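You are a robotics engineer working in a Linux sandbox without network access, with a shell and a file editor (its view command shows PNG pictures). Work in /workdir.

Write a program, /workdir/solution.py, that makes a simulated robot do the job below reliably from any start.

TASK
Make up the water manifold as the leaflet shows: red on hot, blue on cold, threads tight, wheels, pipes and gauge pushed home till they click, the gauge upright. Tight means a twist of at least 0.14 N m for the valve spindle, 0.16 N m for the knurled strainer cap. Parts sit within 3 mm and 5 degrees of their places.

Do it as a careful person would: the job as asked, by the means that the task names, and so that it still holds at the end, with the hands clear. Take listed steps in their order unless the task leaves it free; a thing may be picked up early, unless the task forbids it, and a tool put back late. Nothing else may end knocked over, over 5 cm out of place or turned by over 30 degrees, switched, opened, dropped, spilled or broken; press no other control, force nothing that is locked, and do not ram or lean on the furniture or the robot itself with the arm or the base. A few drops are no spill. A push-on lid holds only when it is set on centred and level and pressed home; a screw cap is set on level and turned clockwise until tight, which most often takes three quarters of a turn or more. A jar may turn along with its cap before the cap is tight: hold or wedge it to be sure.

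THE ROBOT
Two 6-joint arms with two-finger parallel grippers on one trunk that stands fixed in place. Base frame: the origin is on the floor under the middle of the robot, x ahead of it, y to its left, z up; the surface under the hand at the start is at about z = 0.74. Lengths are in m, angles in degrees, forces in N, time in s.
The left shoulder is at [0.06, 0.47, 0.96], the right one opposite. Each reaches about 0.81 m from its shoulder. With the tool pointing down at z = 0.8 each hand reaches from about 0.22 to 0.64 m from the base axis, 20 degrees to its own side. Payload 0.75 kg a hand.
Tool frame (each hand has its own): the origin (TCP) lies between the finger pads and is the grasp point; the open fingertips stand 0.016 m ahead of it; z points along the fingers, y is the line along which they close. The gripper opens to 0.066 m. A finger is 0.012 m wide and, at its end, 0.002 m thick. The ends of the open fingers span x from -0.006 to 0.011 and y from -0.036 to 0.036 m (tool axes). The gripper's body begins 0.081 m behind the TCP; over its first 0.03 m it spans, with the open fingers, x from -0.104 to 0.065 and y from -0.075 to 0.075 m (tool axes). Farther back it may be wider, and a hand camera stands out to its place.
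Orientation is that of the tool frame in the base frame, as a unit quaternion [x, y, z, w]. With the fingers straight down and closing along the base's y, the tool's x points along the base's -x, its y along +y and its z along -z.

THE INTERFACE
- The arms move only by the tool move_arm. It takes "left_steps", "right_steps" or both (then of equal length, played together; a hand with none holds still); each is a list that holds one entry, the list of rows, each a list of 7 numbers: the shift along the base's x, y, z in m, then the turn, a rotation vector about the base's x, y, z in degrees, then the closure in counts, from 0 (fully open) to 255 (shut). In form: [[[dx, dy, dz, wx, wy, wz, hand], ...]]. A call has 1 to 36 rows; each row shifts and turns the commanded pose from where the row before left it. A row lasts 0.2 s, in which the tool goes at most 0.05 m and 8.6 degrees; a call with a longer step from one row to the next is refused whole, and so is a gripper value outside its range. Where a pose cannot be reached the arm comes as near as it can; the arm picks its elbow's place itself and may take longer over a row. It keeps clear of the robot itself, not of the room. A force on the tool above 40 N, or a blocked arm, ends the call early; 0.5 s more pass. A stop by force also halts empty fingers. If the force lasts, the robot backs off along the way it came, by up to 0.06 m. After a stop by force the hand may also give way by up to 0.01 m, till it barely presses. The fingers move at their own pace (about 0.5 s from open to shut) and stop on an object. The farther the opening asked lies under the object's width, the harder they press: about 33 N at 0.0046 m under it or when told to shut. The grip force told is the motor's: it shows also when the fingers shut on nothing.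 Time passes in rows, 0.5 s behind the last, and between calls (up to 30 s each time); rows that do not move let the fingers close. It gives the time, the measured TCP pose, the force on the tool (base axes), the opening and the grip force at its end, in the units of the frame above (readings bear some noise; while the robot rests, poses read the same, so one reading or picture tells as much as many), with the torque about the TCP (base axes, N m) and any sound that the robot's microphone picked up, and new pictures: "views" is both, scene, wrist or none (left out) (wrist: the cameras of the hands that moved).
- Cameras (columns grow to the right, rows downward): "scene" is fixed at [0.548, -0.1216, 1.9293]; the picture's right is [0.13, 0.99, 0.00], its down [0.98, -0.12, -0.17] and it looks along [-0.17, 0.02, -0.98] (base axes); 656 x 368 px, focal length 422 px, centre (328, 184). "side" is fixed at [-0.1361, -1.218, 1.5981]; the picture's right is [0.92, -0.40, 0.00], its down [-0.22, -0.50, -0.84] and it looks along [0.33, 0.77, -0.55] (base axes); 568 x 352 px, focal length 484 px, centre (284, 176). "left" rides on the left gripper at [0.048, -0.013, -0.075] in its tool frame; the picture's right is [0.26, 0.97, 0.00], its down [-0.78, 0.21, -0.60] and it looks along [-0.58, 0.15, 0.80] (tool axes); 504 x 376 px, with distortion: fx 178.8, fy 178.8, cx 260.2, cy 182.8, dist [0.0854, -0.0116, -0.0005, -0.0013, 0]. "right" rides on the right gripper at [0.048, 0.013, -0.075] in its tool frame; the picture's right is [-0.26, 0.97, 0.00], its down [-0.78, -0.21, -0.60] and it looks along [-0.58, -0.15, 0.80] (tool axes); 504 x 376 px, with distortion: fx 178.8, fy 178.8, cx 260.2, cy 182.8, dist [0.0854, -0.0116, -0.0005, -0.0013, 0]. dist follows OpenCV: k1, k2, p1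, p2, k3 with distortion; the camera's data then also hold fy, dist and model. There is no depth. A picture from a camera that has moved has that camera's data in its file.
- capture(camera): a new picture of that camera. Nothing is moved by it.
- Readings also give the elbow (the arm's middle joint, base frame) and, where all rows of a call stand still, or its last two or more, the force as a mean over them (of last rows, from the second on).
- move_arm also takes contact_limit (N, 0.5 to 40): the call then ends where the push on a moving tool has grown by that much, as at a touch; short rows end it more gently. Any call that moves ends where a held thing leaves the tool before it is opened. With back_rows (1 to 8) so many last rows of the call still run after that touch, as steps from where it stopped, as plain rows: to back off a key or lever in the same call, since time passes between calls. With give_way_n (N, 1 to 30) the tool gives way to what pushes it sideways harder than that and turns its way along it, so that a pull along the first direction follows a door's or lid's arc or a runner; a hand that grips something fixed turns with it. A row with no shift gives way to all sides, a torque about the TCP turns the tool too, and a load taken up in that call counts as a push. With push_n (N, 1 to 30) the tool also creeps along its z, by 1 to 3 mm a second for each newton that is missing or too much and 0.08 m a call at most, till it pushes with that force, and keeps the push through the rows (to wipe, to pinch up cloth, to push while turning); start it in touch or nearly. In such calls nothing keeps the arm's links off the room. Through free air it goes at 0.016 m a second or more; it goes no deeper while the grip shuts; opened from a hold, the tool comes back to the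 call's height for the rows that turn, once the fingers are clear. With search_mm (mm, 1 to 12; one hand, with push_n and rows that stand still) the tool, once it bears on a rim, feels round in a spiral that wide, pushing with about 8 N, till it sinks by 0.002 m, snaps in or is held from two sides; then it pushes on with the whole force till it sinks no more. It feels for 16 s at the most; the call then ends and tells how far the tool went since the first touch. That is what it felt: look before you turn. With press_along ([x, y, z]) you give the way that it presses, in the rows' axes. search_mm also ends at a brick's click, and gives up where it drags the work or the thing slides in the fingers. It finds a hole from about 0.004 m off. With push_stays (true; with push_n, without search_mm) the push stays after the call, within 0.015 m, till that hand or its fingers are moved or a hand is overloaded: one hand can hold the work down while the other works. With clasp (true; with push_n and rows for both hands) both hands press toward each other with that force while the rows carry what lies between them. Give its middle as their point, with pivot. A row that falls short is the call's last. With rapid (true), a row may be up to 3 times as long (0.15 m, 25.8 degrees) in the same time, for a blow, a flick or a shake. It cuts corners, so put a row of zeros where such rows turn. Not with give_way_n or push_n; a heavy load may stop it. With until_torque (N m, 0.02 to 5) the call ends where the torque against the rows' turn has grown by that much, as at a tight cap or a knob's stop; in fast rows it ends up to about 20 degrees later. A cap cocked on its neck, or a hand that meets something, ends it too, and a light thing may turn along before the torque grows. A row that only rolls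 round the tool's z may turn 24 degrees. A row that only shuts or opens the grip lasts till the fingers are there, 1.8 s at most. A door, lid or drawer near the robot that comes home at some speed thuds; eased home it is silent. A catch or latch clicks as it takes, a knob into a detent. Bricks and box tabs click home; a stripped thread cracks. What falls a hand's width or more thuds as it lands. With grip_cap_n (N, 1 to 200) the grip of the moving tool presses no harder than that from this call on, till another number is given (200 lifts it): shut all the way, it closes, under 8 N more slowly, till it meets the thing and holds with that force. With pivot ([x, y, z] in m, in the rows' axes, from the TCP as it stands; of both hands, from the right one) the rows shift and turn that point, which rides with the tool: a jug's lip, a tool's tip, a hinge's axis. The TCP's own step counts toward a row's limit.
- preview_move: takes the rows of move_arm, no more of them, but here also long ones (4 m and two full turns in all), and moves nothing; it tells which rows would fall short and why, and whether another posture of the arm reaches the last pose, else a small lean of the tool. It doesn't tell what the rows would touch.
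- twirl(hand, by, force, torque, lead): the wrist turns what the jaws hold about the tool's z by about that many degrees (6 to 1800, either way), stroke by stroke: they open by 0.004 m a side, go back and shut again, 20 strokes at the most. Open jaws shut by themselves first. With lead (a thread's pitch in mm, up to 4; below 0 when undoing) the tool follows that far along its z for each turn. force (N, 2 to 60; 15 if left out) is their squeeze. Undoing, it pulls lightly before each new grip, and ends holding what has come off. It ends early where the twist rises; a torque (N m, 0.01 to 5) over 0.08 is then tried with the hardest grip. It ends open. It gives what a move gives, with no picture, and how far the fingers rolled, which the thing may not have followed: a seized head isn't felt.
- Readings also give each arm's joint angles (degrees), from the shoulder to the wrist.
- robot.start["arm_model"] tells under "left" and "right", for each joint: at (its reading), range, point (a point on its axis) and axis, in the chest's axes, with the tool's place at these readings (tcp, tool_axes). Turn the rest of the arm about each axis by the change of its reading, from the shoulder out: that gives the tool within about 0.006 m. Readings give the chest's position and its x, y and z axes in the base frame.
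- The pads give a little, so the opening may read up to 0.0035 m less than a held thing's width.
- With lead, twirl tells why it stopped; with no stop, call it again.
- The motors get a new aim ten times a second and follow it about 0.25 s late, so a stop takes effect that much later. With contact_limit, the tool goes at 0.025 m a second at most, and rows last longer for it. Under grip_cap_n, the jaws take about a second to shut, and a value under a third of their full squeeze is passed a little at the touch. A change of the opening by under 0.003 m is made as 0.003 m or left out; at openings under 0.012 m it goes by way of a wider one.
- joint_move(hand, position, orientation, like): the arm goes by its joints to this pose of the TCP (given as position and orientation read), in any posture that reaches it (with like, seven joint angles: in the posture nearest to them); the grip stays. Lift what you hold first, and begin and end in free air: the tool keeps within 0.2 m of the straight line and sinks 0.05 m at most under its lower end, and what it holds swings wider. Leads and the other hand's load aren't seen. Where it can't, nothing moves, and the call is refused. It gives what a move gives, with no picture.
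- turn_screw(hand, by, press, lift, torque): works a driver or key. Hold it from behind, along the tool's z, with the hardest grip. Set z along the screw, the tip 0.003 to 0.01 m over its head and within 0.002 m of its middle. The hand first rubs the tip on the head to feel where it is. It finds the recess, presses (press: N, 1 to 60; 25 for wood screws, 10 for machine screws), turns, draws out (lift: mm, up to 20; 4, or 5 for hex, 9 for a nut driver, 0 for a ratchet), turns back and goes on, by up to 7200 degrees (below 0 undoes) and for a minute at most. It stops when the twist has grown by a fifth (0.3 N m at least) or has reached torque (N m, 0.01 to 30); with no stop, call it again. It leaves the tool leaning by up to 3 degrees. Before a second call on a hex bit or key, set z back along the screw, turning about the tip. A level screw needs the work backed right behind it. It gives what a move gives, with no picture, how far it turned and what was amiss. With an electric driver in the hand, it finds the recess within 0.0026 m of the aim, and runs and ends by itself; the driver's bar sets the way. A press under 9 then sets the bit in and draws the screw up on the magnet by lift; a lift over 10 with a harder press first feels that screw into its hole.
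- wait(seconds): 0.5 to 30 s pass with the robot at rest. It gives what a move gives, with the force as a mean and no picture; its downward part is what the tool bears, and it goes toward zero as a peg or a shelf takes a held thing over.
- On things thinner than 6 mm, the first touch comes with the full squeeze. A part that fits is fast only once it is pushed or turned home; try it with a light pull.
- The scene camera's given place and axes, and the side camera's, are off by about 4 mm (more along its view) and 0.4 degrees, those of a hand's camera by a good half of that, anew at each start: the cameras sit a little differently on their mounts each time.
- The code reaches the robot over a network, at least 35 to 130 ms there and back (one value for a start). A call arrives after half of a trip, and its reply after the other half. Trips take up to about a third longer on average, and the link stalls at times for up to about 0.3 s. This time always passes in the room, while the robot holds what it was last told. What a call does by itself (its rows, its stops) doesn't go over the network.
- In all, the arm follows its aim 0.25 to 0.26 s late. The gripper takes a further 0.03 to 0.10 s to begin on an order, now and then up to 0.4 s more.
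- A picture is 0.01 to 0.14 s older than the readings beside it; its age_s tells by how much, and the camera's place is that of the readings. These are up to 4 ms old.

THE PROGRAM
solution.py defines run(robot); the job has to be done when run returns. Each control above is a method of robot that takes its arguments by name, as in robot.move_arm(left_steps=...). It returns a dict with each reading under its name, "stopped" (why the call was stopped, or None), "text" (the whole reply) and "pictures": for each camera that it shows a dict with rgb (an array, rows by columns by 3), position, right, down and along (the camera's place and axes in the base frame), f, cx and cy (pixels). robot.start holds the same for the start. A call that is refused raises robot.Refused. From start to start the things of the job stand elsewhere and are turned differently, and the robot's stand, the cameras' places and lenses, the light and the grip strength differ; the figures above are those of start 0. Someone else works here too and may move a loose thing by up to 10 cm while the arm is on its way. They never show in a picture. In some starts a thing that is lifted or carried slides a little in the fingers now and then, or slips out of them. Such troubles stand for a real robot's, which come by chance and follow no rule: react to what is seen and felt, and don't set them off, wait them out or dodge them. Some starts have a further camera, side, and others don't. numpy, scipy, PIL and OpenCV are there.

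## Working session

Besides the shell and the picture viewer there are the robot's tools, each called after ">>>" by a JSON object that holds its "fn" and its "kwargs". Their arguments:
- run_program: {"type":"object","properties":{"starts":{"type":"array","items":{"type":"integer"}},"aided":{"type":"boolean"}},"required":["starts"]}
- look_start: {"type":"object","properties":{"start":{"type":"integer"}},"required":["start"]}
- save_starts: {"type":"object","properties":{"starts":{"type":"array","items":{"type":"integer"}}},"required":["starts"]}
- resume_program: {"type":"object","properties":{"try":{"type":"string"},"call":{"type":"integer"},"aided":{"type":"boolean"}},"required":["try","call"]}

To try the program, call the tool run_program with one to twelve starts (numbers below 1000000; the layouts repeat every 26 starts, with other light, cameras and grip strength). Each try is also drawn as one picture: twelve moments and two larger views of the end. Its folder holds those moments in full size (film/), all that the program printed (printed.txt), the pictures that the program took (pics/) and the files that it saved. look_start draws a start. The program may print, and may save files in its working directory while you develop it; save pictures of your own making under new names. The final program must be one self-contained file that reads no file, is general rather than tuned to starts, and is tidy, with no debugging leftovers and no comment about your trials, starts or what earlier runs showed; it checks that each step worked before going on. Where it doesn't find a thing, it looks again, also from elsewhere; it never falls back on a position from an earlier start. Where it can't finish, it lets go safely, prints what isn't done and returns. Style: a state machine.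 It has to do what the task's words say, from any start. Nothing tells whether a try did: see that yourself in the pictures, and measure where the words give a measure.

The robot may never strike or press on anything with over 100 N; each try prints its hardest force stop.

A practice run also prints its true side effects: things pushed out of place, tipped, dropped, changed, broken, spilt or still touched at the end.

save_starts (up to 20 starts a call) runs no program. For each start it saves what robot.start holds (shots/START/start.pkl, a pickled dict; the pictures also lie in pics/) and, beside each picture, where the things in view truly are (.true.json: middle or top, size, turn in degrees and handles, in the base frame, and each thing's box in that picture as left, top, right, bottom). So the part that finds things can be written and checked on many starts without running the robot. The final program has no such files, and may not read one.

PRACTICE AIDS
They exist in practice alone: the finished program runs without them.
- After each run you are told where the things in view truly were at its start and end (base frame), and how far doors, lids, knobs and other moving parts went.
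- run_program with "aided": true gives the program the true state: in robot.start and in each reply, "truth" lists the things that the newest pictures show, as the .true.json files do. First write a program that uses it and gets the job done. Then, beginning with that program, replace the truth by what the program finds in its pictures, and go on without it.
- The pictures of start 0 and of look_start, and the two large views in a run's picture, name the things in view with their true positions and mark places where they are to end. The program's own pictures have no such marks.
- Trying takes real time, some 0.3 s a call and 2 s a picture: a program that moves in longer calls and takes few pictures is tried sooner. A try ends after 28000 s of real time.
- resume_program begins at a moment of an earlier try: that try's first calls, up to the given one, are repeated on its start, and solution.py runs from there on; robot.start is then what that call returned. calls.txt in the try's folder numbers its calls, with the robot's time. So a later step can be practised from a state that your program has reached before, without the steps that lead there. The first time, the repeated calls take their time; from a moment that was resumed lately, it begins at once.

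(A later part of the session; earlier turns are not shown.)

```bash
cd /workdir && cat src/m0_head.py src/m1_kin.py src/m2_arm.py
```

```text
"""Makes up the water manifold: spindles, wheels, strainer, cap, gauge and pipes, in the leaflet's order."""

from collections import Counter

import cv2
import numpy as np
from scipy import ndimage
from scipy.optimize import least_squares, minimize
from scipy.spatial import ConvexHull
from scipy.spatial.transform import Rotation
# ---------------------------------------------------------------- geometry and kinematics

MM = 0.001
DEG = np.pi / 180
X, Y, Z = np.eye(3)
SIDES = ('left', 'right')
READING_SIGN = {'left': np.array([-1., 1, 1, -1, 1, -1]), 'right': np.ones(6)}
SHOULDER = {'left': np.array([0.06, 0.47, 0.96]), 'right': np.array([0.06, -0.47, 0.96])}
JOINT_MIN = np.radians([-175, -104, 2, -175, -105, -175])
JOINT_MAX = np.radians([175, 70, 178, 175, 126, 175])
UPPER_ARM = np.array([0.05955, 0, 0.3])
FOREARM = 0.3
HAND = 0.1997
MAX_OPENING = 0.066


def rot(axis, angle):
    """Rotation matrices about a coordinate axis, one for each angle."""
    i, j = (axis + 1) % 3, (axis + 2) % 3
    m = np.zeros(np.shape(angle) + (3, 3))
    m[..., axis, axis] = 1
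    m[..., i, i] = m[..., j, j] = np.cos(angle)
    m[..., j, i] = np.sin(angle)
    m[..., i, j] = -m[..., j, i]
    return m


def rot_x(angle):
    return rot(0, angle)


def rot_y(angle):
    return rot(1, angle)


def rot_z(angle):
    return rot(2, angle)


def to_matrix(vector):
    return cv2.Rodrigues(np.asarray(vector, float))[0]


def to_vector(matrix):
    return Rotation.from_matrix(matrix).as_rotvec()


def norm(v):
    return float(np.linalg.norm(v))


def unit(v):
    return np.asarray(v, float) / np.maximum(np.linalg.norm(v, axis=-1, keepdims=True), 1e-12)


def wrap(a, period=2 * np.pi):
    return (a + period / 2) % period - period / 2


def angle_between(a, b):
    return np.arccos(np.clip((unit(a) * unit(b)).sum(-1), -1, 1))


def heading(v):
    return np.arctan2(v[..., 1], v[..., 0])


def shortest_turn(a, b):
    """The smallest rotation that takes direction a to direction b."""
    axis = np.cross(a, b)
    if norm(axis) < 1e-9:
        axis = np.cross(a, X if abs(unit(a)[0]) < 0.9 else Y)
    return to_matrix(unit(axis) * angle_between(a, b))


def lattice(*ranges):
    return np.stack(np.meshgrid(*ranges, indexing='ij'), -1).reshape(-1, len(ranges))


class Pose:
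    """A rigid transform, or an array of them: place p and axes R."""

    def __init__(self, p=(0., 0., 0.), R=np.eye(3)):
        self.p, self.R = np.asarray(p, float), R
        if self.p.shape != R.shape[:-1]:
            shape = np.broadcast_shapes(self.p.shape, R.shape[:-1])
            self.p, self.R = np.broadcast_to(self.p, shape), np.broadcast_to(R, shape + (3,))

    def __matmul__(self, other):
        return Pose(self.p + (self.R @ other.p[..., None])[..., 0], self.R @ other.R)

    def __getitem__(self, index):
        return Pose(self.p[index], self.R[index])

    def inv(self):
        return Pose(-(self.p[..., None, :] @ self.R)[..., 0, :], self.R.swapaxes(-1, -2))

    def apply(self, points):
        return points @ self.R.swapaxes(-1, -2) + (self.p if self.p.ndim == 1 else self.p[..., None, :])

    def local(self, points):
        return (points - self.p) @ self.R

    def shifted(self, d):
        return Pose(self.p + d, self.R)

    def turned(self, turn, about):
        return Pose(about, turn) @ self.shifted(-about)

    def toward(self, other, t):
        return Pose(self.p + t * (other.p - self.p), to_matrix(t * to_vector(other.R @ self.R.T)) @ self.R)

    @property
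    def axis(self):
        return self.R[..., 2]


def stack(poses, axis=0):
    return Pose(np.stack([pose.p for pose in poses], axis), np.stack([pose.R for pose in poses], axis))


def tool_axes(azimuth, lean, roll=0.0):
    """Fingers down, then leaned so that they point toward azimuth; the camera is on the low side."""
    return rot_z(azimuth) @ rot_y(np.pi - lean) @ rot_z(roll)


def chain(side, q):
    """Tool pose, joint axes and a point on each axis."""
    r1 = rot_z(q[..., 0])
    r2 = r1 @ rot_y(q[..., 1])
    r3 = r2 @ rot_y(q[..., 2])
    r4 = r3 @ rot_z(q[..., 3])
    r5 = r4 @ rot_y(q[..., 4])
    r6 = r5 @ rot_z(q[..., 5])
    elbow = SHOULDER[side] + r2 @ UPPER_ARM
    base, wrist = np.broadcast_to(SHOULDER[side], elbow.shape), elbow + r3[..., 2] * FOREARM
    axes = np.stack([r1[..., 2], r2[..., 1], r3[..., 1], r4[..., 2], r5[..., 1], r6[..., 2]], -2)
    return Pose(wrist + r6[..., 2] * HAND, r6), axes, np.stack([base, base, elbow, wrist, wrist, wrist], -2)


def forward(side, q):
    return chain(side, q)[0]


def jacobian(side, q, point=None):
    tool, axes, points = chain(side, q)
    return np.vstack([np.cross(axes, (tool.p if point is None else point) - points).T, axes.T])


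def postures(side, tool):
    """The joint angles that give each tool pose, with the wrist bent one way and the other; NaN where none do."""
    w = tool.p - tool.axis * HAND - SHOULDER[side]
    upper, bend = norm(UPPER_ARM), np.arctan2(UPPER_ARM[0], UPPER_ARM[2])
    c = ((w * w).sum(-1) - upper ** 2 - FOREARM ** 2) / (2 * upper * FOREARM)
    e = np.arccos(np.clip(c, -1, 1))
    q1, q3 = heading(w), e + bend
    q2 = np.arctan2(np.hypot(w[..., 0], w[..., 1]), w[..., 2]) - bend
    q2 = q2 - np.arctan2(FOREARM * np.sin(e), upper + FOREARM * c)
    m = rot_y(-q2 - q3) @ rot_z(-q1) @ tool.R
    q4, q5, q6 = heading(m[..., 2]), np.arccos(np.clip(m[..., 2, 2], -1, 1)), np.arctan2(m[..., 2, 1], -m[..., 2, 0])
    q = np.stack([np.stack([q1, q2, q3, q4, q5, q6], -1),
                  np.stack([q1, q2, q3, wrap(q4 + np.pi), -q5, wrap(q6 + np.pi)], -1)], -2)
    q[~(((q > JOINT_MIN) & (q < JOINT_MAX)).all(-1) & (np.abs(c) < 1)[..., None])] = np.nan
    return q


def inverse(side, tool, near):
    """The joint angles nearest to `near` that give this tool pose, or None."""
    options = [q for q in postures(side, tool) if not np.isnan(q[0])]
    return min(options, key=lambda q: np.abs(q - near)[3:].sum()) if options else None
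# ---------------------------------------------------------------- arm control

STIFFNESS = np.array([180., 185, 360, 40, 110, 30])
ROW_SHIFT = 0.048
ROW_TURN = 8.4 * DEG
MAX_ROWS = 36


class Trouble(Exception):
    """A step did not go as planned; the state machine decides how to go on."""


class Arm:
    """One arm. Its soft joints sag and stick, so each is aimed past its goal by what it is known to trail."""

    def __init__(self, robot, side):
        self.robot, self.side = robot, side
        self.offset = np.zeros(6)
        self.trail = np.zeros((2, 6))
        self.way = np.zeros(6)
        self.closure = 0
        self.command = None
        self.clicks = 0
        self.read(robot.start)

    def read(self, reply):
        """Blends the coarse joint readings with the finer reading of the tool's pose."""
        side = self.side
        q = np.radians(np.delete(np.array(reply[side + '_joint angles'], float), 2)) * READING_SIGN[side]
        tool = forward(side, q)
        turn = Rotation.from_quat(reply[side + '_orientation']).as_matrix() @ tool.R.T
        weight = np.repeat([1 / (0.05 * MM), 1 / (0.04 * DEG)], 3)
        rows = np.vstack([jacobian(side, q) * weight[:, None], np.eye(6) / (0.03 * DEG)])
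        miss = np.r_[np.r_[reply[side + '_position'] - tool.p, to_vector(turn)] * weight, np.zeros(6)]
        self.q = q + np.linalg.lstsq(rows, miss, rcond=None)[0]
        self.opening = reply[side + '_opening']
        self.torque = np.array(reply[side + '_ft_torque'], float)
        heard = ' '.join(line for line in reply.get('text', '').splitlines() if line.startswith('heard'))
        self.clicks += 'snap' in heard or 'click' in heard
        self.reply = reply

    @property
    def tool(self):
        return forward(self.side, self.q + self.offset)

    def solve(self, tool, near=None):
        q = inverse(self.side, tool, self.q if near is None else near)
        return None if q is None else q - self.offset

    def aim(self, q, way):
        """The command that brings the joints to q when each comes from the given side (-1 to 1)."""
        upper, fore = np.sin(q[1] + 0.2), np.sin(q[1] + q[2])
        tool, axes, _ = chain(self.side, q)
        hand = axes @ np.cross(tool.axis, -Z)
        sag = np.array([0, 1.0 * upper + 0.72 * fore + 0.08 * hand[1], 0.33 * fore + 0.19 * hand[2],
                        0.2 * hand[3], 0.25 * hand[4], 0])
        friction = np.array([0.13, 0.6 * upper + 0.85 * fore + 0.15 * hand[1], 0.4, 0.13, 0.25, 0.17])
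        learned = self.trail[0] * (1 - way) / 2 + self.trail[1] * (1 + way) / 2
        return q + (friction * way - sag) * DEG + learned

    def learn(self, goal, gain):
        miss = np.clip(goal - self.q, -0.6 * DEG, 0.6 * DEG) * gain * np.abs(self.way)
        self.trail[0] += miss * np.where(self.way < 0, 1, 0.3)
        self.trail[1] += miss * np.where(self.way > 0, 1, 0.3)
        self.trail = np.clip(self.trail, -1.2 * DEG, 1.2 * DEG)

    def swing(self, q, splits=3):
        """Goes by the joints through free air, in halves if need be; this also makes the command known again."""
        self.way = np.where(np.abs(q - self.q) > 0.5 * DEG, np.sign(q - self.q), 0)
        command = np.clip(self.aim(q, self.way), JOINT_MIN, JOINT_MAX)
        tool = forward(self.side, command)
        like = np.insert(np.degrees(command * READING_SIGN[self.side]), 2, 0)
        try:
            self.read(self.robot.joint_move(hand=self.side, position=tool.p.tolist(), like=like.tolist(),
                                            orientation=Rotation.from_matrix(tool.R).as_quat().tolist()))
        except self.robot.Refused as why:
            if not splits:
                raise Trouble(f'the {self.side} arm cannot swing there ({why})')
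            self.swing((self.q + q) / 2, splits - 1)
            return self.swing(q, splits - 1)
        self.command = command
        self.check_stop()

    def check_stop(self):
        if self.reply['stopped'] or 'out of reach' in self.reply['text']:
            self.command = None
            raise Trouble(f"the {self.side} arm {self.reply['stopped'] or 'fell short'}")

    def play(self, commands, closures=None, **options):
        """Sends joint commands, one a row, as the tool steps that move_arm takes."""
        if self.command is None:
            self.command = self.q.copy()
        closures = closures or [self.closure] * len(commands)
        rows, last = [], forward(self.side, self.command)
        for command, closure in zip(commands, closures):
            tool = forward(self.side, command)
            shift, turn = tool.p - last.p, to_vector(tool.R @ last.R.T)
            n = max(1, int(np.ceil(max(norm(shift) / ROW_SHIFT, norm(turn) / ROW_TURN))))
            rows += [(np.r_[shift, np.degrees(turn)] / n).tolist() + [int(closure)]] * n
            last = tool
        self.closure = closures[-1]
        self.command = commands[-1]
        for i in range(0, len(rows), MAX_ROWS):
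            self.read(self.robot.move_arm(**{self.side + '_steps': [rows[i:i + MAX_ROWS]]}, **options))
            self.check_stop()

    def joints_along(self, path):
        qs = [self.q]
        for tool in path:
            qs.append(self.solve(tool, qs[-1]))
            if qs[-1] is None or np.abs(qs[-1] - qs[-2]).max() > 50 * DEG:
                raise Trouble(f'a pose is out of the reach of the {self.side} arm')
        return qs[1:]

    def commands_along(self, qs):
        commands, turning = [], self.q.copy()
        for q in qs:
            moved = np.abs(q - turning) > 0.04 * DEG
            self.way = np.where(moved, np.sign(q - turning), self.way if commands else 0)
            turning = np.where(moved, q, turning)
            commands.append(self.aim(q, self.way))
        return commands

    def follow(self, path, gain=0.5, **options):
        qs = self.joints_along(path)
        self.play(self.commands_along(qs), **options)
        self.learn(qs[-1], gain)

    def line(self, goal, step=0.02, start=None):
        """Poses on the straight way to the goal; the last steps are shorter, to arrive gently."""
        start = start or self.tool
        size = max(norm(goal.p - start.p) / step, norm(to_vector(goal.R @ start.R.T)) / (7 * DEG))
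        n = max(1, int(np.ceil(size)))
        ts = np.arange(1, n + 1) / n
        if size > 0.5:
            ts = np.r_[ts[:-1], 1 - 0.25 / n, 1]
        return [start.toward(goal, t) for t in ts]

    def go(self, goal, step=0.02, **options):
        self.follow(self.line(goal, step), **options)

    def press(self, path, force, point):
        """Follows the path while the point (in the tool frame) pushes with that force."""
        qs = self.joints_along(path)
        bends = [jacobian(self.side, q + self.offset, tool.apply(point))[:3].T @ force / STIFFNESS
                 for q, tool in zip(qs, path)]
        self.play([command + bend for command, bend in zip(self.commands_along(qs), bends)])

    def arrive(self, goal, way, within=1.5 * MM):
        """Comes to the goal from a little way off in that direction, and once more if it ends too far from it."""
        for _ in range(3):
            self.go(goal.shifted(way * 5 * MM), gain=0.7)
            self.go(goal, gain=0.7)
            if norm(goal.p - self.tool.p) < within:
                return
        if norm(goal.p - self.tool.p) > 2.5 * within:
            raise Trouble(f'the {self.side} hand does not get to its goal')

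    def grip(self, opening, **options):
        closure = int(round(255 * (1 - np.clip(opening / MAX_OPENING, 0, 1))))
        self.play([self.command if self.command is not None else self.q], [closure], **options)
```

```bash
cd /workdir && cat src/m3_shape.py src/m4_vision.py
```

```text
# ---------------------------------------------------------------- shapes (drawn in mm)

def polygon(sides, radius, phase=0.0):
    a = phase * DEG + np.arange(sides) * 2 * np.pi / sides
    return radius * np.c_[np.cos(a), np.sin(a)]


def rectangle(x0, x1, y0, y1):
    return np.array([[x0, y0], [x1, y0], [x1, y1], [x0, y1]], float)


def raised(outline, z):
    return np.c_[outline, np.full(len(outline), z)]


class Solid:
    """An upright cylinder or prism in its own frame. `shows` names the edges that a camera can make out."""

    def __init__(self, z0, z1, section, at=(0, 0, 0), axes=np.eye(3), shows='foot side top', rings=(), tint=None):
        self.frame = Pose(np.array(at) * MM, axes)
        self.z0, self.z1, self.shows, self.tint = z0 * MM, z1 * MM, shows, tint
        self.radius = section * MM if np.isscalar(section) else None
        self.outline = (polygon(12, section) if self.radius else section) * MM
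        self.rings = [(r * MM, z * MM) for r, z in rings]

    def planes(self):
        """Twelve side planes and two end planes, as outward normals and offsets."""
        along = np.roll(self.outline, -1, 0) - self.outline
        normals = np.c_[along[:, 1], -along[:, 0]] / np.linalg.norm(along, axis=1)[:, None]
        sides = np.c_[normals, np.zeros(len(normals)), (normals * self.outline).sum(1)]
        planes = np.vstack([np.resize(sides, (12, 4)), [0, 0, 1, self.z1], [0, 0, -1, -self.z0]])
        normals = planes[:, :3] @ self.frame.R.T
        return np.c_[normals, planes[:, 3] + normals @ self.frame.p]

    def creases(self, step):
        """Points and tangents on the edges that do not depend on where the camera is."""
        found = [np.zeros((0, 6))]
        ends = [z for z, name in ((self.z0, 'foot'), (self.z1, 'top')) if name in self.shows]
        for r, z in self.rings + [(self.radius, z) for z in ends if self.radius]:
            around = polygon(max(12, int(2 * np.pi * r / step)), 1, 3)
            found.append(np.c_[r * around, np.full(len(around), z), -around[:, 1], around[:, 0], 0 * around[:, 0]])
        if not self.radius:
            for a, b in zip(self.outline, np.roll(self.outline, -1, 0)):
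                found += [segment(np.r_[a, z], np.r_[b, z], step) for z in ends]
                if 'side' in self.shows:
                    found.append(segment(np.r_[a, self.z0], np.r_[a, self.z1], step))
        return self.placed(np.vstack(found))

    def silhouette(self, eye, step):
        e = self.frame.local(eye)
        if not self.radius or 'side' not in self.shows or np.hypot(e[0], e[1]) <= self.radius:
            return np.zeros((0, 6))
        spread = np.arccos(self.radius / np.hypot(e[0], e[1]))
        feet = [self.radius * np.array([np.cos(a), np.sin(a)]) for a in (heading(e) - spread, heading(e) + spread)]
        return self.placed(np.vstack([segment(np.r_[f, self.z0], np.r_[f, self.z1], step) for f in feet]))

    def placed(self, samples):
        return np.c_[self.frame.apply(samples[:, :3]), samples[:, 3:] @ self.frame.R.T]

    def core(self):
        ring = np.vstack([0.7 * self.outline[::max(1, len(self.outline) // 6)], [0, 0]])
        return self.frame.apply(np.vstack([raised(ring, z) for z in segment(Z * self.z0, Z * self.z1, 6 * MM)[:, 2]]))

    def corners(self, levels=2):
        return self.frame.apply(np.vstack([raised(self.outline, z) for z in np.linspace(self.z0, self.z1, levels)]))


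def segment(a, b, step):
    n = max(1, int(round(norm(b - a) / step)))
    return np.c_[a + (np.arange(n)[:, None] + 0.5) / n * (b - a), np.tile(unit(b - a), (n, 1))]


def behind(points, eye, planes, margin):
    """Which points lie behind one of the convex bodies, each grown by the margin, as seen from the eye."""
    room = planes[..., 3] + margin - planes[..., :3] @ eye
    rate = ((points - eye) @ planes[..., :3].reshape(-1, 3).T).reshape((len(points),) + room.shape)
    t = room / np.where(np.abs(rate) < 1e-12, 1e-12, rate)
    enter, leave = np.where(rate < 0, t, 0).max(2), np.where(rate >= 0, t, 1).min(2)
    return (np.minimum(leave, 1) > np.maximum(enter, 0)).any(1)


class Shape:
    """A thing made of solids, with the edges that show from a given place."""

    def __init__(self, solids, step=2.0):
        self.solids, self.step = solids, step * MM
        self.planes = np.array([s.planes() for s in solids])
        self.creases = np.vstack([s.creases(self.step) for s in solids])
        self.corners = np.vstack([s.corners() for s in solids])
        self.middle = (self.corners.min(0) + self.corners.max(0)) / 2

    def edges(self, eye):
        samples = np.vstack([self.creases] + [s.silhouette(eye, self.step) for s in self.solids])
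        return samples[~behind(samples[:, :3], eye, self.planes, -0.15 * MM)]


TOWARD_ROBOT = rot_y(-np.pi / 2)
ALONG_BAR = rot_x(-np.pi / 2)
VALVE_Y = (0, -65, -145, -210)
GAUGE_Y, STRAINER_Y = -277, -345
BAR_Z, BOSS_TOP, STRAINER_TOP, OUTLET_X = 45, 78, 89.2, -45.3
PLATE = (-34.6, 44.2, -379.3, 49.5)
PLATE_TOP = 2.8


def manifold_solids():
    solids = [Solid(0, PLATE_TOP, rectangle(*PLATE), shows='top'),
              Solid(BAR_Z, BOSS_TOP - 0.3, 10.9, (0, GAUGE_Y, 0), shows='side', rings=[(10.4, 78), (7.4, 78)]),
              Solid(24, STRAINER_TOP, 19.9, (0, STRAINER_Y, 0), rings=[(12.3, STRAINER_TOP)])]
    for y in VALVE_Y:
        solids += [Solid(BAR_Z, BOSS_TOP - 0.3, 14.9, (0, y, 0), shows='side', rings=[(14.4, 78), (10.55, 78)]),
                   Solid(0, -OUTLET_X, 12.4, (0, y, BAR_Z), TOWARD_ROBOT, 'side top', [(8, -OUTLET_X)]),
                   Solid(39.4, 42, 12.8, (0, y, BAR_Z), TOWARD_ROBOT, 'foot top')]
    for y0, y1 in ((-97, 33), (STRAINER_Y, -115)):
        solids += [Solid(y0, y1, polygon(8, 16), (0, 0, BAR_Z), ALONG_BAR, 'foot side'),
                   Solid(y1 - 2, y1 + 6, polygon(6, 17.5), (0, 0, BAR_Z), ALONG_BAR)]
    solids += [Solid(PLATE_TOP, 37, rectangle(-18, 18, -7.5, 7.5), (0, y, 0), shows='foot side')
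               for y in (-32, -178, -308)]
    solids += [Solid(0, PLATE_TOP + 0.2, rectangle(-33.3, -21.5, -20.5, 20.5), (0, y, 0), shows='top')
               for y in (-35.4, -178.8)]
    return solids


MANIFOLD = Shape(manifold_solids(), 3.5)
BOARD_TOP = 20
BOARD = Shape([Solid(0, BOARD_TOP, rectangle(-100, 100, -90, 90), shows='top')]
              + [Solid(0, BOARD_TOP + 0.2, r, (x, y, 0), shows='top')
                 for x, y, r in ((-66, 0, 9.5), (0, 0, 9.5), (-66, 60, 9.5), (0, 60, 9.5), (70, 50, 6.5))], 5)
CRADLE = Shape([Solid(0, 80, rectangle(-30, 30, -14, 2))], 100)

# A part's origin is the middle of the end that goes in first; its z points back out of the hole.
SPINDLE = Shape([Solid(0.8, 12, 8.9, shows='foot side', tint='brass'),
                 Solid(12, 27, polygon(6, 13.8, 30), tint='steel'),
                 Solid(27, 32, 7.7, shows='side top', tint='steel'),
                 Solid(32, 45.6, 3.4, shows='side top', tint='brass')], 1.5)
WHEEL = Shape([Solid(5, 19.3, polygon(8, 18.85, 22.5), shows='foot top', tint='paint'),
               Solid(0, 22, 7, shows='', tint='paint')], 1.5)
STRAINER = Shape([Solid(0, 53.5, 11.5, shows='foot side', rings=[(10.45, 55)], tint='steel'),
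                  Solid(53, 55, 9, shows='', tint='steel')], 1.5)
CAP = Shape([Solid(0, 24, 19.7, shows='foot side', rings=[(18.1, 26)], tint='brass'),
             Solid(24, 26, 17, shows='', tint='brass')])
GAUGE = Shape([Solid(26.4, 45, 24.85, rings=[(22.35, 45.1)], tint='steel'),
               Solid(0, 26.4, 6.8, shows='')])
PIPE = Shape([Solid(0, 82, 7.5, shows='foot side', tint='paint'), Solid(82, 106, 10.5, tint='steel')], 2.5)

# A finger, slice by slice from its tip: z, from x, to x, inner face, outer face.
FINGER = np.array([[16, -3, 8, 0, 2.5], [8, -5, 10, 0, 5], [0, -7, 12, 0, 7], [-10, -10.5, 15, 0.5, 10],
                   [-20, -14, 18, 1, 13], [-30, -18, 21, 2, 17], [-40, -22, 24.5, 3, 21],
                   [-52, -26, 30, 3.5, 23], [-60, -25, 29, 4, 23], [-81, -19, 22, 4, 23]]) * MM


def finger_points(opening, sign):
    z, x0, x1, y0, y1 = FINGER.T
    return np.vstack([np.c_[x, sign * (y + opening / 2), z] for x in (x0, (x0 + x1) / 2, x1) for y in (y0, y1)])


def finger_planes(opening):
    """Both fingers as convex bodies, for working out what they hide."""
    hull = ConvexHull(finger_points(opening, 1)).equations * [1, 1, 1, -1]
    return np.array([hull, hull * [1, -1, 1, 1]])


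def box_points(x0, x1, y0, y1, z0, z1, step=11):
    points = lattice(*(np.linspace(a, b, int((b - a) / step) + 2) for a, b in ((x0, x1), (y0, y1), (z0, z1))))
    return points[((points == [x0, y0, z0]) | (points == [x1, y1, z1])).any(1)] * MM


def finger_skin():
    rings = []
    for z in np.r_[16, 12, 8, 4, 0, np.arange(-6, -82, -7.5)] * MM:
        x0, x1, y0, y1 = (np.interp(-z, -FINGER[:, 0], column) for column in FINGER.T[1:])
        rings.append(lattice(np.linspace(x0, x1, int((x1 - x0) / (7 * MM)) + 2), [y0, y1], [z]))
        rings.append(lattice([x0, x1], [(y0 + y1) / 2], [z]))
    return np.vstack(rings)


FINGER_SKIN = finger_skin()
HAND_SKIN = np.vstack([box_points(-18, 15, -75, 75, -104, -81), box_points(15, 45, -28, 28, -101, -84),
                       box_points(42, 65, -23, 23, -96, -72), box_points(-115, -20, -23, 23, -140, -100, 15),
                       box_points(-32, 32, -35, 35, -235, -104, 20)])


def hand_points(opening):
    """Points all over the hand, in the tool frame, and the room that each of them needs."""
    finger = FINGER_SKIN + Y * opening / 2
    need = np.interp(-finger[:, 2], [-4 * MM, 40 * MM], [0.5 * MM, 3.5 * MM])
    return np.vstack([finger, finger * [1, -1, 1], HAND_SKIN]), np.r_[need, need, np.full(len(HAND_SKIN), 5 * MM)]
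# ---------------------------------------------------------------- cameras and edge fitting

def given_pose(picture):
    axes = np.array([picture['right'], picture['down'], picture['along']], float).T
    return Pose(picture['position'], to_matrix(to_vector(axes)))


class View:
    """A picture, the camera's pose and, for a hand camera, the hand that shows in it."""

    def __init__(self, picture, pose, tool=None, opening=None):
        self.rgb = np.asarray(picture['rgb'])
        self.image = self.rgb.astype(np.float32)
        self.pose, self.tool, self.opening = pose, tool, opening
        self.focal = np.array([picture['f'], picture.get('fy', picture['f'])], float)
        self.centre = np.array([picture['cx'], picture['cy']]) - 0.5
        self.lens = np.array(picture.get('dist', np.zeros(5)), float)
        self.fingers = finger_planes(opening) if tool else None

    def project(self, points):
        c = self.pose.local(points)
        x, y = (c[..., i] / np.maximum(c[..., 2], 1e-3) for i in (0, 1))
        k1, k2, p1, p2, _ = self.lens
        r2 = np.minimum(x * x + y * y, 4.0)
        g = 1 + k1 * r2 + k2 * r2 * r2
        bent = np.stack([x * g + 2 * p1 * x * y + p2 * (r2 + 2 * x * x),
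                         y * g + p1 * (r2 + 2 * y * y) + 2 * p2 * x * y], -1)
        return bent * self.focal + self.centre

    def framed(self, points, border=4):
        pixels, size = self.project(points), np.array(self.rgb.shape[1::-1])
        return (self.pose.local(points)[..., 2] > 0.02) & ((pixels > border) & (pixels < size - 1 - border)).all(-1)

    def shows(self, points, others=()):
        """Which points are in the picture and not behind the fingers or the other (shape, pose) pairs."""
        seen = self.framed(points)
        if self.tool and seen.any():
            seen[seen] = ~behind(self.tool.local(points[seen]), self.tool.local(self.pose.p), self.fingers, 0.8 * MM)
        for shape, pose in others:
            if seen.any():
                seen[seen] = ~behind(pose.local(points[seen]), pose.local(self.pose.p), shape.planes, -0.15 * MM)
        return seen

    def outline(self, shape, pose, others=()):
        """The shape's visible edge points and their tangents, in the shape's frame."""
        samples = shape.edges(pose.local(self.pose.p))
        samples = samples[self.shows(pose.apply(samples[:, :3]), others)]
        ray = pose.local(self.pose.p) - samples[:, :3]
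        end_on = np.abs((ray * samples[:, 3:]).sum(1)) > 0.97 * np.linalg.norm(ray, axis=1)
        return samples[~end_on]

    def normals(self, samples, pose):
        points = pose.apply(samples[:, :3])
        pixels = self.project(points)
        t = self.project(points + samples[:, 3:] @ pose.R.T * 1e-4) - pixels
        return points, pixels, t[:, ::-1] * [-1, 1] / np.maximum(np.linalg.norm(t, axis=1), 1e-9)[:, None]

    def sample(self, pixels, image=None):
        pixels = pixels.astype(np.float32)
        return cv2.remap(self.image if image is None else image, pixels[..., 0], pixels[..., 1], cv2.INTER_CUBIC,
                         borderMode=cv2.BORDER_REPLICATE)

    def lookup(self, image, points):
        """The image's values at the pixels where the points show."""
        pixels = np.clip(np.round(self.project(points)).astype(int), 0, np.array(image.shape[::-1]) - 1)
        return image[pixels[..., 1], pixels[..., 0]]

    def nearest_edges(self, pixels, normals, spread):
        """How far along its normal each pixel has the likeliest edge, and how clear that choice is."""
        reach = np.ceil(2.5 * spread + 1)
        t = np.arange(-reach - 0.5, reach + 0.6, 0.5)
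        across = pixels[:, None] + t[:, None] * normals[:, None]
        along = (normals[:, ::-1] * [-0.8, 0.8])[:, None]
        profile = sum(self.sample(across + k * along) for k in (-1, 0, 1)) / 3
        step = np.linalg.norm(profile[:, 2:] - profile[:, :-2], axis=2) / (0.35 + profile[:, 1:-1].mean(2) / 200)
        before, here, after = step[:, :-2], step[:, 1:-1], step[:, 2:]
        place = t[2:-2] + np.clip(0.25 * (before - after) / np.minimum(before - 2 * here + after, -1e-6), -1, 1)
        vote = ((here >= before) & (here > after)) * np.minimum(here, 40) ** 2 * np.exp(-0.5 * (place / spread) ** 2)
        best = np.arange(len(pixels)), vote.argmax(1)
        return place[best], vote[best] / (vote.sum(1) + 72)


def nudged(pose, x):
    return Pose(pose.p + x[:3], to_matrix(x[3:]) @ pose.R)


def difference(pose, base):
    return np.r_[pose.p - base.p, to_vector(pose.R @ base.R.T)]


class Fit:
    """A fitted pose, the share of its edges that the pictures bear out, and what they tell about it."""

    def __init__(self, pose, score=0.0, count=0, information=np.zeros((6, 6))):
        self.pose, self.score, self.count, self.information = pose, score, count, information


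def fit_edges(views, shape, pose, doubt, spreads=(3, 2, 1.5, 1, 1), others=(), expected=None):
    """Moves the pose till the shape's edges lie on those in the views. doubt: covariance about the expected pose."""
    prior, expected = np.linalg.inv(doubt), expected or pose
    for k, spread in enumerate(spreads):
        if k % 3 == 0:
            outlines = [view.outline(shape, pose, others) for view in views]
            if sum(map(len, outlines)) < 12:
                return Fit(pose)
        slopes, gaps, weights = [], [], []
        for view, samples in zip(views, outlines):
            if len(samples):
                points, pixels, normals = view.normals(samples, pose)
                gap, weight = view.nearest_edges(pixels, normals, spread)
                shift = ((view.project(points + 1e-5 * np.eye(3)[:, None]) - pixels) * normals).sum(2).T / 1e-5
                slopes.append(np.c_[shift, np.cross(points - pose.p, shift)])
                gaps.append(gap)
                weights.append(weight)
        slope, gap, weight = np.vstack(slopes), np.concatenate(gaps), np.concatenate(weights)
        x = np.zeros(6)
        for _ in range(4):
            trust = 0.5 * weight / (spread ** 2 + 2.25 * (slope @ x - gap) ** 2)
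            information = slope.T @ (slope * trust[:, None])
            x = np.linalg.solve(information + prior, slope.T @ (trust * gap) - prior @ difference(pose, expected))
        pose = nudged(pose, x)
    return Fit(pose, float(np.mean(weight * (np.abs(slope @ x - gap) < 0.9))), len(gap), information)


def doubt_of(shift, turn, axes=np.eye(3)):
    """Covariance of a pose from its spread along and about the given axes (mm, degrees)."""
    spread = np.r_[np.broadcast_to(shift, 3) * MM, np.broadcast_to(turn, 3) * DEG]
    frame = np.kron(np.eye(2), axes)
    return frame @ np.diag(spread ** 2) @ frame.T


def edge_maps(view, blur):
    """For eight directions, how much the picture changes along that direction rather than across it."""
    smooth = cv2.GaussianBlur(view.image, (0, 0), 0.8)
    gx, gy = cv2.Sobel(smooth, cv2.CV_32F, 1, 0) / 8, cv2.Sobel(smooth, cv2.CV_32F, 0, 1) / 8
    xx, xy, yy = (gx * gx).sum(2), (gx * gy).sum(2), (gy * gy).sum(2)
    size = [np.sqrt(np.maximum(c * c * xx + 2 * c * s * xy + s * s * yy, 0)) for c, s in polygon(16, 1)[:8]]
    return np.array([cv2.GaussianBlur(np.clip((size[k] - size[k - 4]) / 15, -1, 1).astype(np.float32), (0, 0), blur)
                     for k in range(8)])


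def edge_scores(view, maps, samples, pose, moved):
    """How well the edge samples match the picture in each of the moved copies of their points."""
    normals = view.normals(samples, pose)[2]
    direction = np.round(np.arctan2(normals[:, 1], normals[:, 0]) / np.pi * 8).astype(int) % 8
    pixels = np.clip(np.round(view.project(moved)).astype(int), 0, np.array(maps.shape[:0:-1]) - 1)
    return maps[direction, pixels[..., 1], pixels[..., 0]].mean(-1)


def likeliest(view, maps, shape, poses, shifts, others, bonus, count=2):
    """Of all these poses at all these shifts, the few whose edges match the view best."""
    tried = []
    for pose in poses:
        samples = view.outline(shape, pose, others)
        if len(samples) >= 12:
            moved = pose.shifted(shifts)
            scores = edge_scores(view, maps, samples, pose, moved.apply(samples[:, :3])) + bonus(moved)
            tried.append((scores.max(), moved[scores.argmax()]))
    return [pose for _, pose in sorted(tried, key=lambda t: -t[0])[:count]]


class Plan:
    """A view redrawn as seen from straight above, true to scale at one height."""

    def __init__(self, view, z, low, high, cell):
        self.view, self.cell = view, cell
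        xs, ys = (np.arange(low[i], high[i], cell) for i in (0, 1))
        self.points = lattice(xs, ys, [z]).reshape(len(xs), len(ys), 3)
        self.valid = view.framed(self.points, 1)

    def view_of(self, image):
        return np.maximum(self.view.sample(self.view.project(self.points), image), 0)

    def blobs(self, mask, least):
        """The points of each patch of the mask that covers at least that area, the largest first."""
        count, labels, stats, _ = cv2.connectedComponentsWithStats((mask & self.valid).astype(np.uint8))
        found = [self.points[labels == k] for k in range(1, count) if stats[k, 4] * self.cell ** 2 >= least]
        return sorted(found, key=len, reverse=True)


def main_direction(points):
    return np.linalg.svd(points - points.mean(0), full_matrices=False)[2][0]


def disc(radius):
    return cv2.getStructuringElement(cv2.MORPH_ELLIPSE, (2 * int(radius) + 1,) * 2)


# ---------------------------------------------------------------- calibration

TABLE_Z = 0.74
BENCH_LOW, BENCH_HIGH = (0.25, -0.7), (0.78, 0.62)


def find_manifold(view):
    """The manifold's pose from the overhead picture: its brass bar first, then its edges."""
    plan = Plan(view, TABLE_Z + 0.055, BENCH_LOW, BENCH_HIGH, 2 * MM)
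    red, green, blue = cv2.split(plan.view_of(view.image))
    brassy = (green - blue) / (red + 10)
    mask = (brassy > np.median(brassy) + 0.16) & (green > 0.66 * red)
    mask = cv2.morphologyEx(mask.astype(np.uint8), cv2.MORPH_CLOSE, np.ones((1, 19), np.uint8)) > 0
    maps, best = edge_maps(view, 1.0), Fit(None)
    for bar in plan.blobs(mask, 0.002)[:2]:
        axes = rot_z(wrap(heading(main_direction(bar)) - np.pi / 2, np.pi))
        pose = Pose(bar.mean(0) * [1, 1, 0] + axes @ [0, 0.168, TABLE_Z], axes)
        samples = view.outline(MANIFOLD, pose)[::2]
        shifts = lattice(np.arange(-12, 13, 3), np.arange(-120, 121, 3), [0]) * MM @ axes.T
        scores = edge_scores(view, maps, samples, pose, pose.apply(samples[:, :3]) + shifts[:, None])
        fit = fit_edges([view], MANIFOLD, pose.shifted(shifts[scores.argmax()]),
                        doubt_of([8, 8, 0.5], [0.1, 0.1, 3]), (2, 2, 1.5, 1, 1))
        best = max(best, fit, key=lambda f: f.score)
    return best.pose if best.score > 0.25 else None


class Calibration:
    """Joint offsets, hand camera mounts and the manifold's pose, from all that the hands have seen of it."""

    ARM_SPREAD = np.r_[np.radians([1, 1, 1, 4, 4, 4]), [3 * MM] * 3, [0.3 * DEG] * 3]
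    MANIFOLD_SPREAD = np.r_[8 * MM, 8 * MM, 0.7 * MM, 0.02 * DEG, 0.02 * DEG, 0.3 * DEG]

    def __init__(self, arms, manifold):
        self.arms, self.first, self.manifold = arms, manifold, manifold
        self.x = np.zeros(30)
        self.sightings = []

    def span(self, side):
        return slice(6, 18) if side == 'left' else slice(18, 30)

    def camera(self, side, q, given):
        x = self.x[self.span(side)]
        mount = nudged(forward(side, q).inv() @ given, x[6:])
        return forward(side, q + x[:6]) @ mount

    def view(self, arm, picture):
        view = View(picture, self.camera(arm.side, arm.q, given_pose(picture)), arm.tool, arm.opening)
        view.source = arm.side, arm.q.copy(), given_pose(picture)
        return view

    def seen_count(self, side):
        return sum(source[0] == side for source, _, _ in self.sightings)

    def wobble(self, view, shift, turn):
        """Covariance of the manifold's pose that comes of a camera off by so many mm and degrees."""
        lever = np.eye(6)
        lever[:3, 3:] = np.cross(np.eye(3), self.manifold.p - view.pose.p).T
        return lever @ doubt_of(shift, turn) @ lever.T

    def locate(self, view, others):
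        """The manifold's pose as this view has it, which takes out what is left of the arm's error."""
        fit = fit_edges([view], MANIFOLD, self.manifold, self.wobble(view, 1, 0.4), (4, 3, 2, 1.5, 1, 1), others)
        return fit.pose if fit.score > 0.35 and fit.count > 60 else self.manifold

    def guesses(self, view):
        """Poses of the manifold that match the view if the wrist is read up to 8 degrees wrong."""
        samples = view.outline(MANIFOLD, self.manifold)[::3]
        if len(samples) < 20:
            return []
        maps, points = edge_maps(view, 2.0), self.manifold.apply(samples[:, :3])
        turns = Rotation.from_rotvec(lattice(*[np.radians(np.arange(-8, 8.1, 1))] * 3)).as_matrix()
        found = []
        for pivot in (view.pose.p, view.tool.p - view.tool.axis * HAND):
            moved = pivot + (points - pivot) @ turns.transpose(0, 2, 1)
            order = np.argsort(-edge_scores(view, maps, samples, self.manifold, moved))
            found += [self.manifold.turned(turns[k], pivot) for k in order[[0, 6]]]
        return found

    def sight(self, view, others=()):
        """Fits the manifold in a hand camera's view and learns from it."""
        known = self.seen_count(view.source[0])
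        if known < 2:
            fits = [fit_edges([view], MANIFOLD, guess, self.wobble(view, 8, 4), (4, 3, 3, 2, 2, 1.5, 1, 1), others)
                    for guess in [self.manifold] + self.guesses(view)]
            fit = max(fits, key=lambda f: f.score)
        elif known < 5:
            fit = fit_edges([view], MANIFOLD, self.manifold, self.wobble(view, 4, 2), (5, 4, 3, 2, 1.5, 1, 1), others)
        else:
            fit = fit_edges([view], MANIFOLD, self.manifold, self.wobble(view, 1, 0.4), (2.5, 2, 1.5, 1, 1), others)
        if fit.score < 0.42 or fit.count < 120:
            return None
        doubt = np.linalg.inv(fit.information + np.eye(6)) + self.wobble(view, 0.25, 0.08)
        self.sightings.append((view.source, view.pose.inv() @ fit.pose, np.linalg.inv(doubt)))
        self.solve()
        return fit

    def solve(self):
        prior = np.r_[self.MANIFOLD_SPREAD, self.ARM_SPREAD, self.ARM_SPREAD] ** -2
        for k in range(4):
            normal, pull = np.diag(prior), -prior * self.x
            for (side, q, given), seen, weight in self.sightings:
                camera, span = self.camera(side, q, given), self.span(side)
                tool, axes, points = chain(side, q + self.x[span][:6])
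                where = camera @ seen
                slope = np.zeros((6, 30))
                slope[:, :6] = -np.eye(6)
                slope[:, span] = np.vstack([np.c_[np.cross(axes, where.p - points), axes],
                                            np.c_[tool.R.T, np.zeros((3, 3))],
                                            np.c_[np.cross(tool.R.T, where.p - camera.p), tool.R.T]]).T
                miss = difference(where, self.manifold)
                weight = weight / (1 + (k > 1) * miss @ weight @ miss / 40)
                normal += slope.T @ weight @ slope
                pull -= slope.T @ weight @ miss
            self.x += np.linalg.solve(normal, pull)
            self.manifold = nudged(self.first, self.x[:6])
        for side, arm in self.arms.items():
            arm.offset = self.x[self.span(side)][:6].copy()
```

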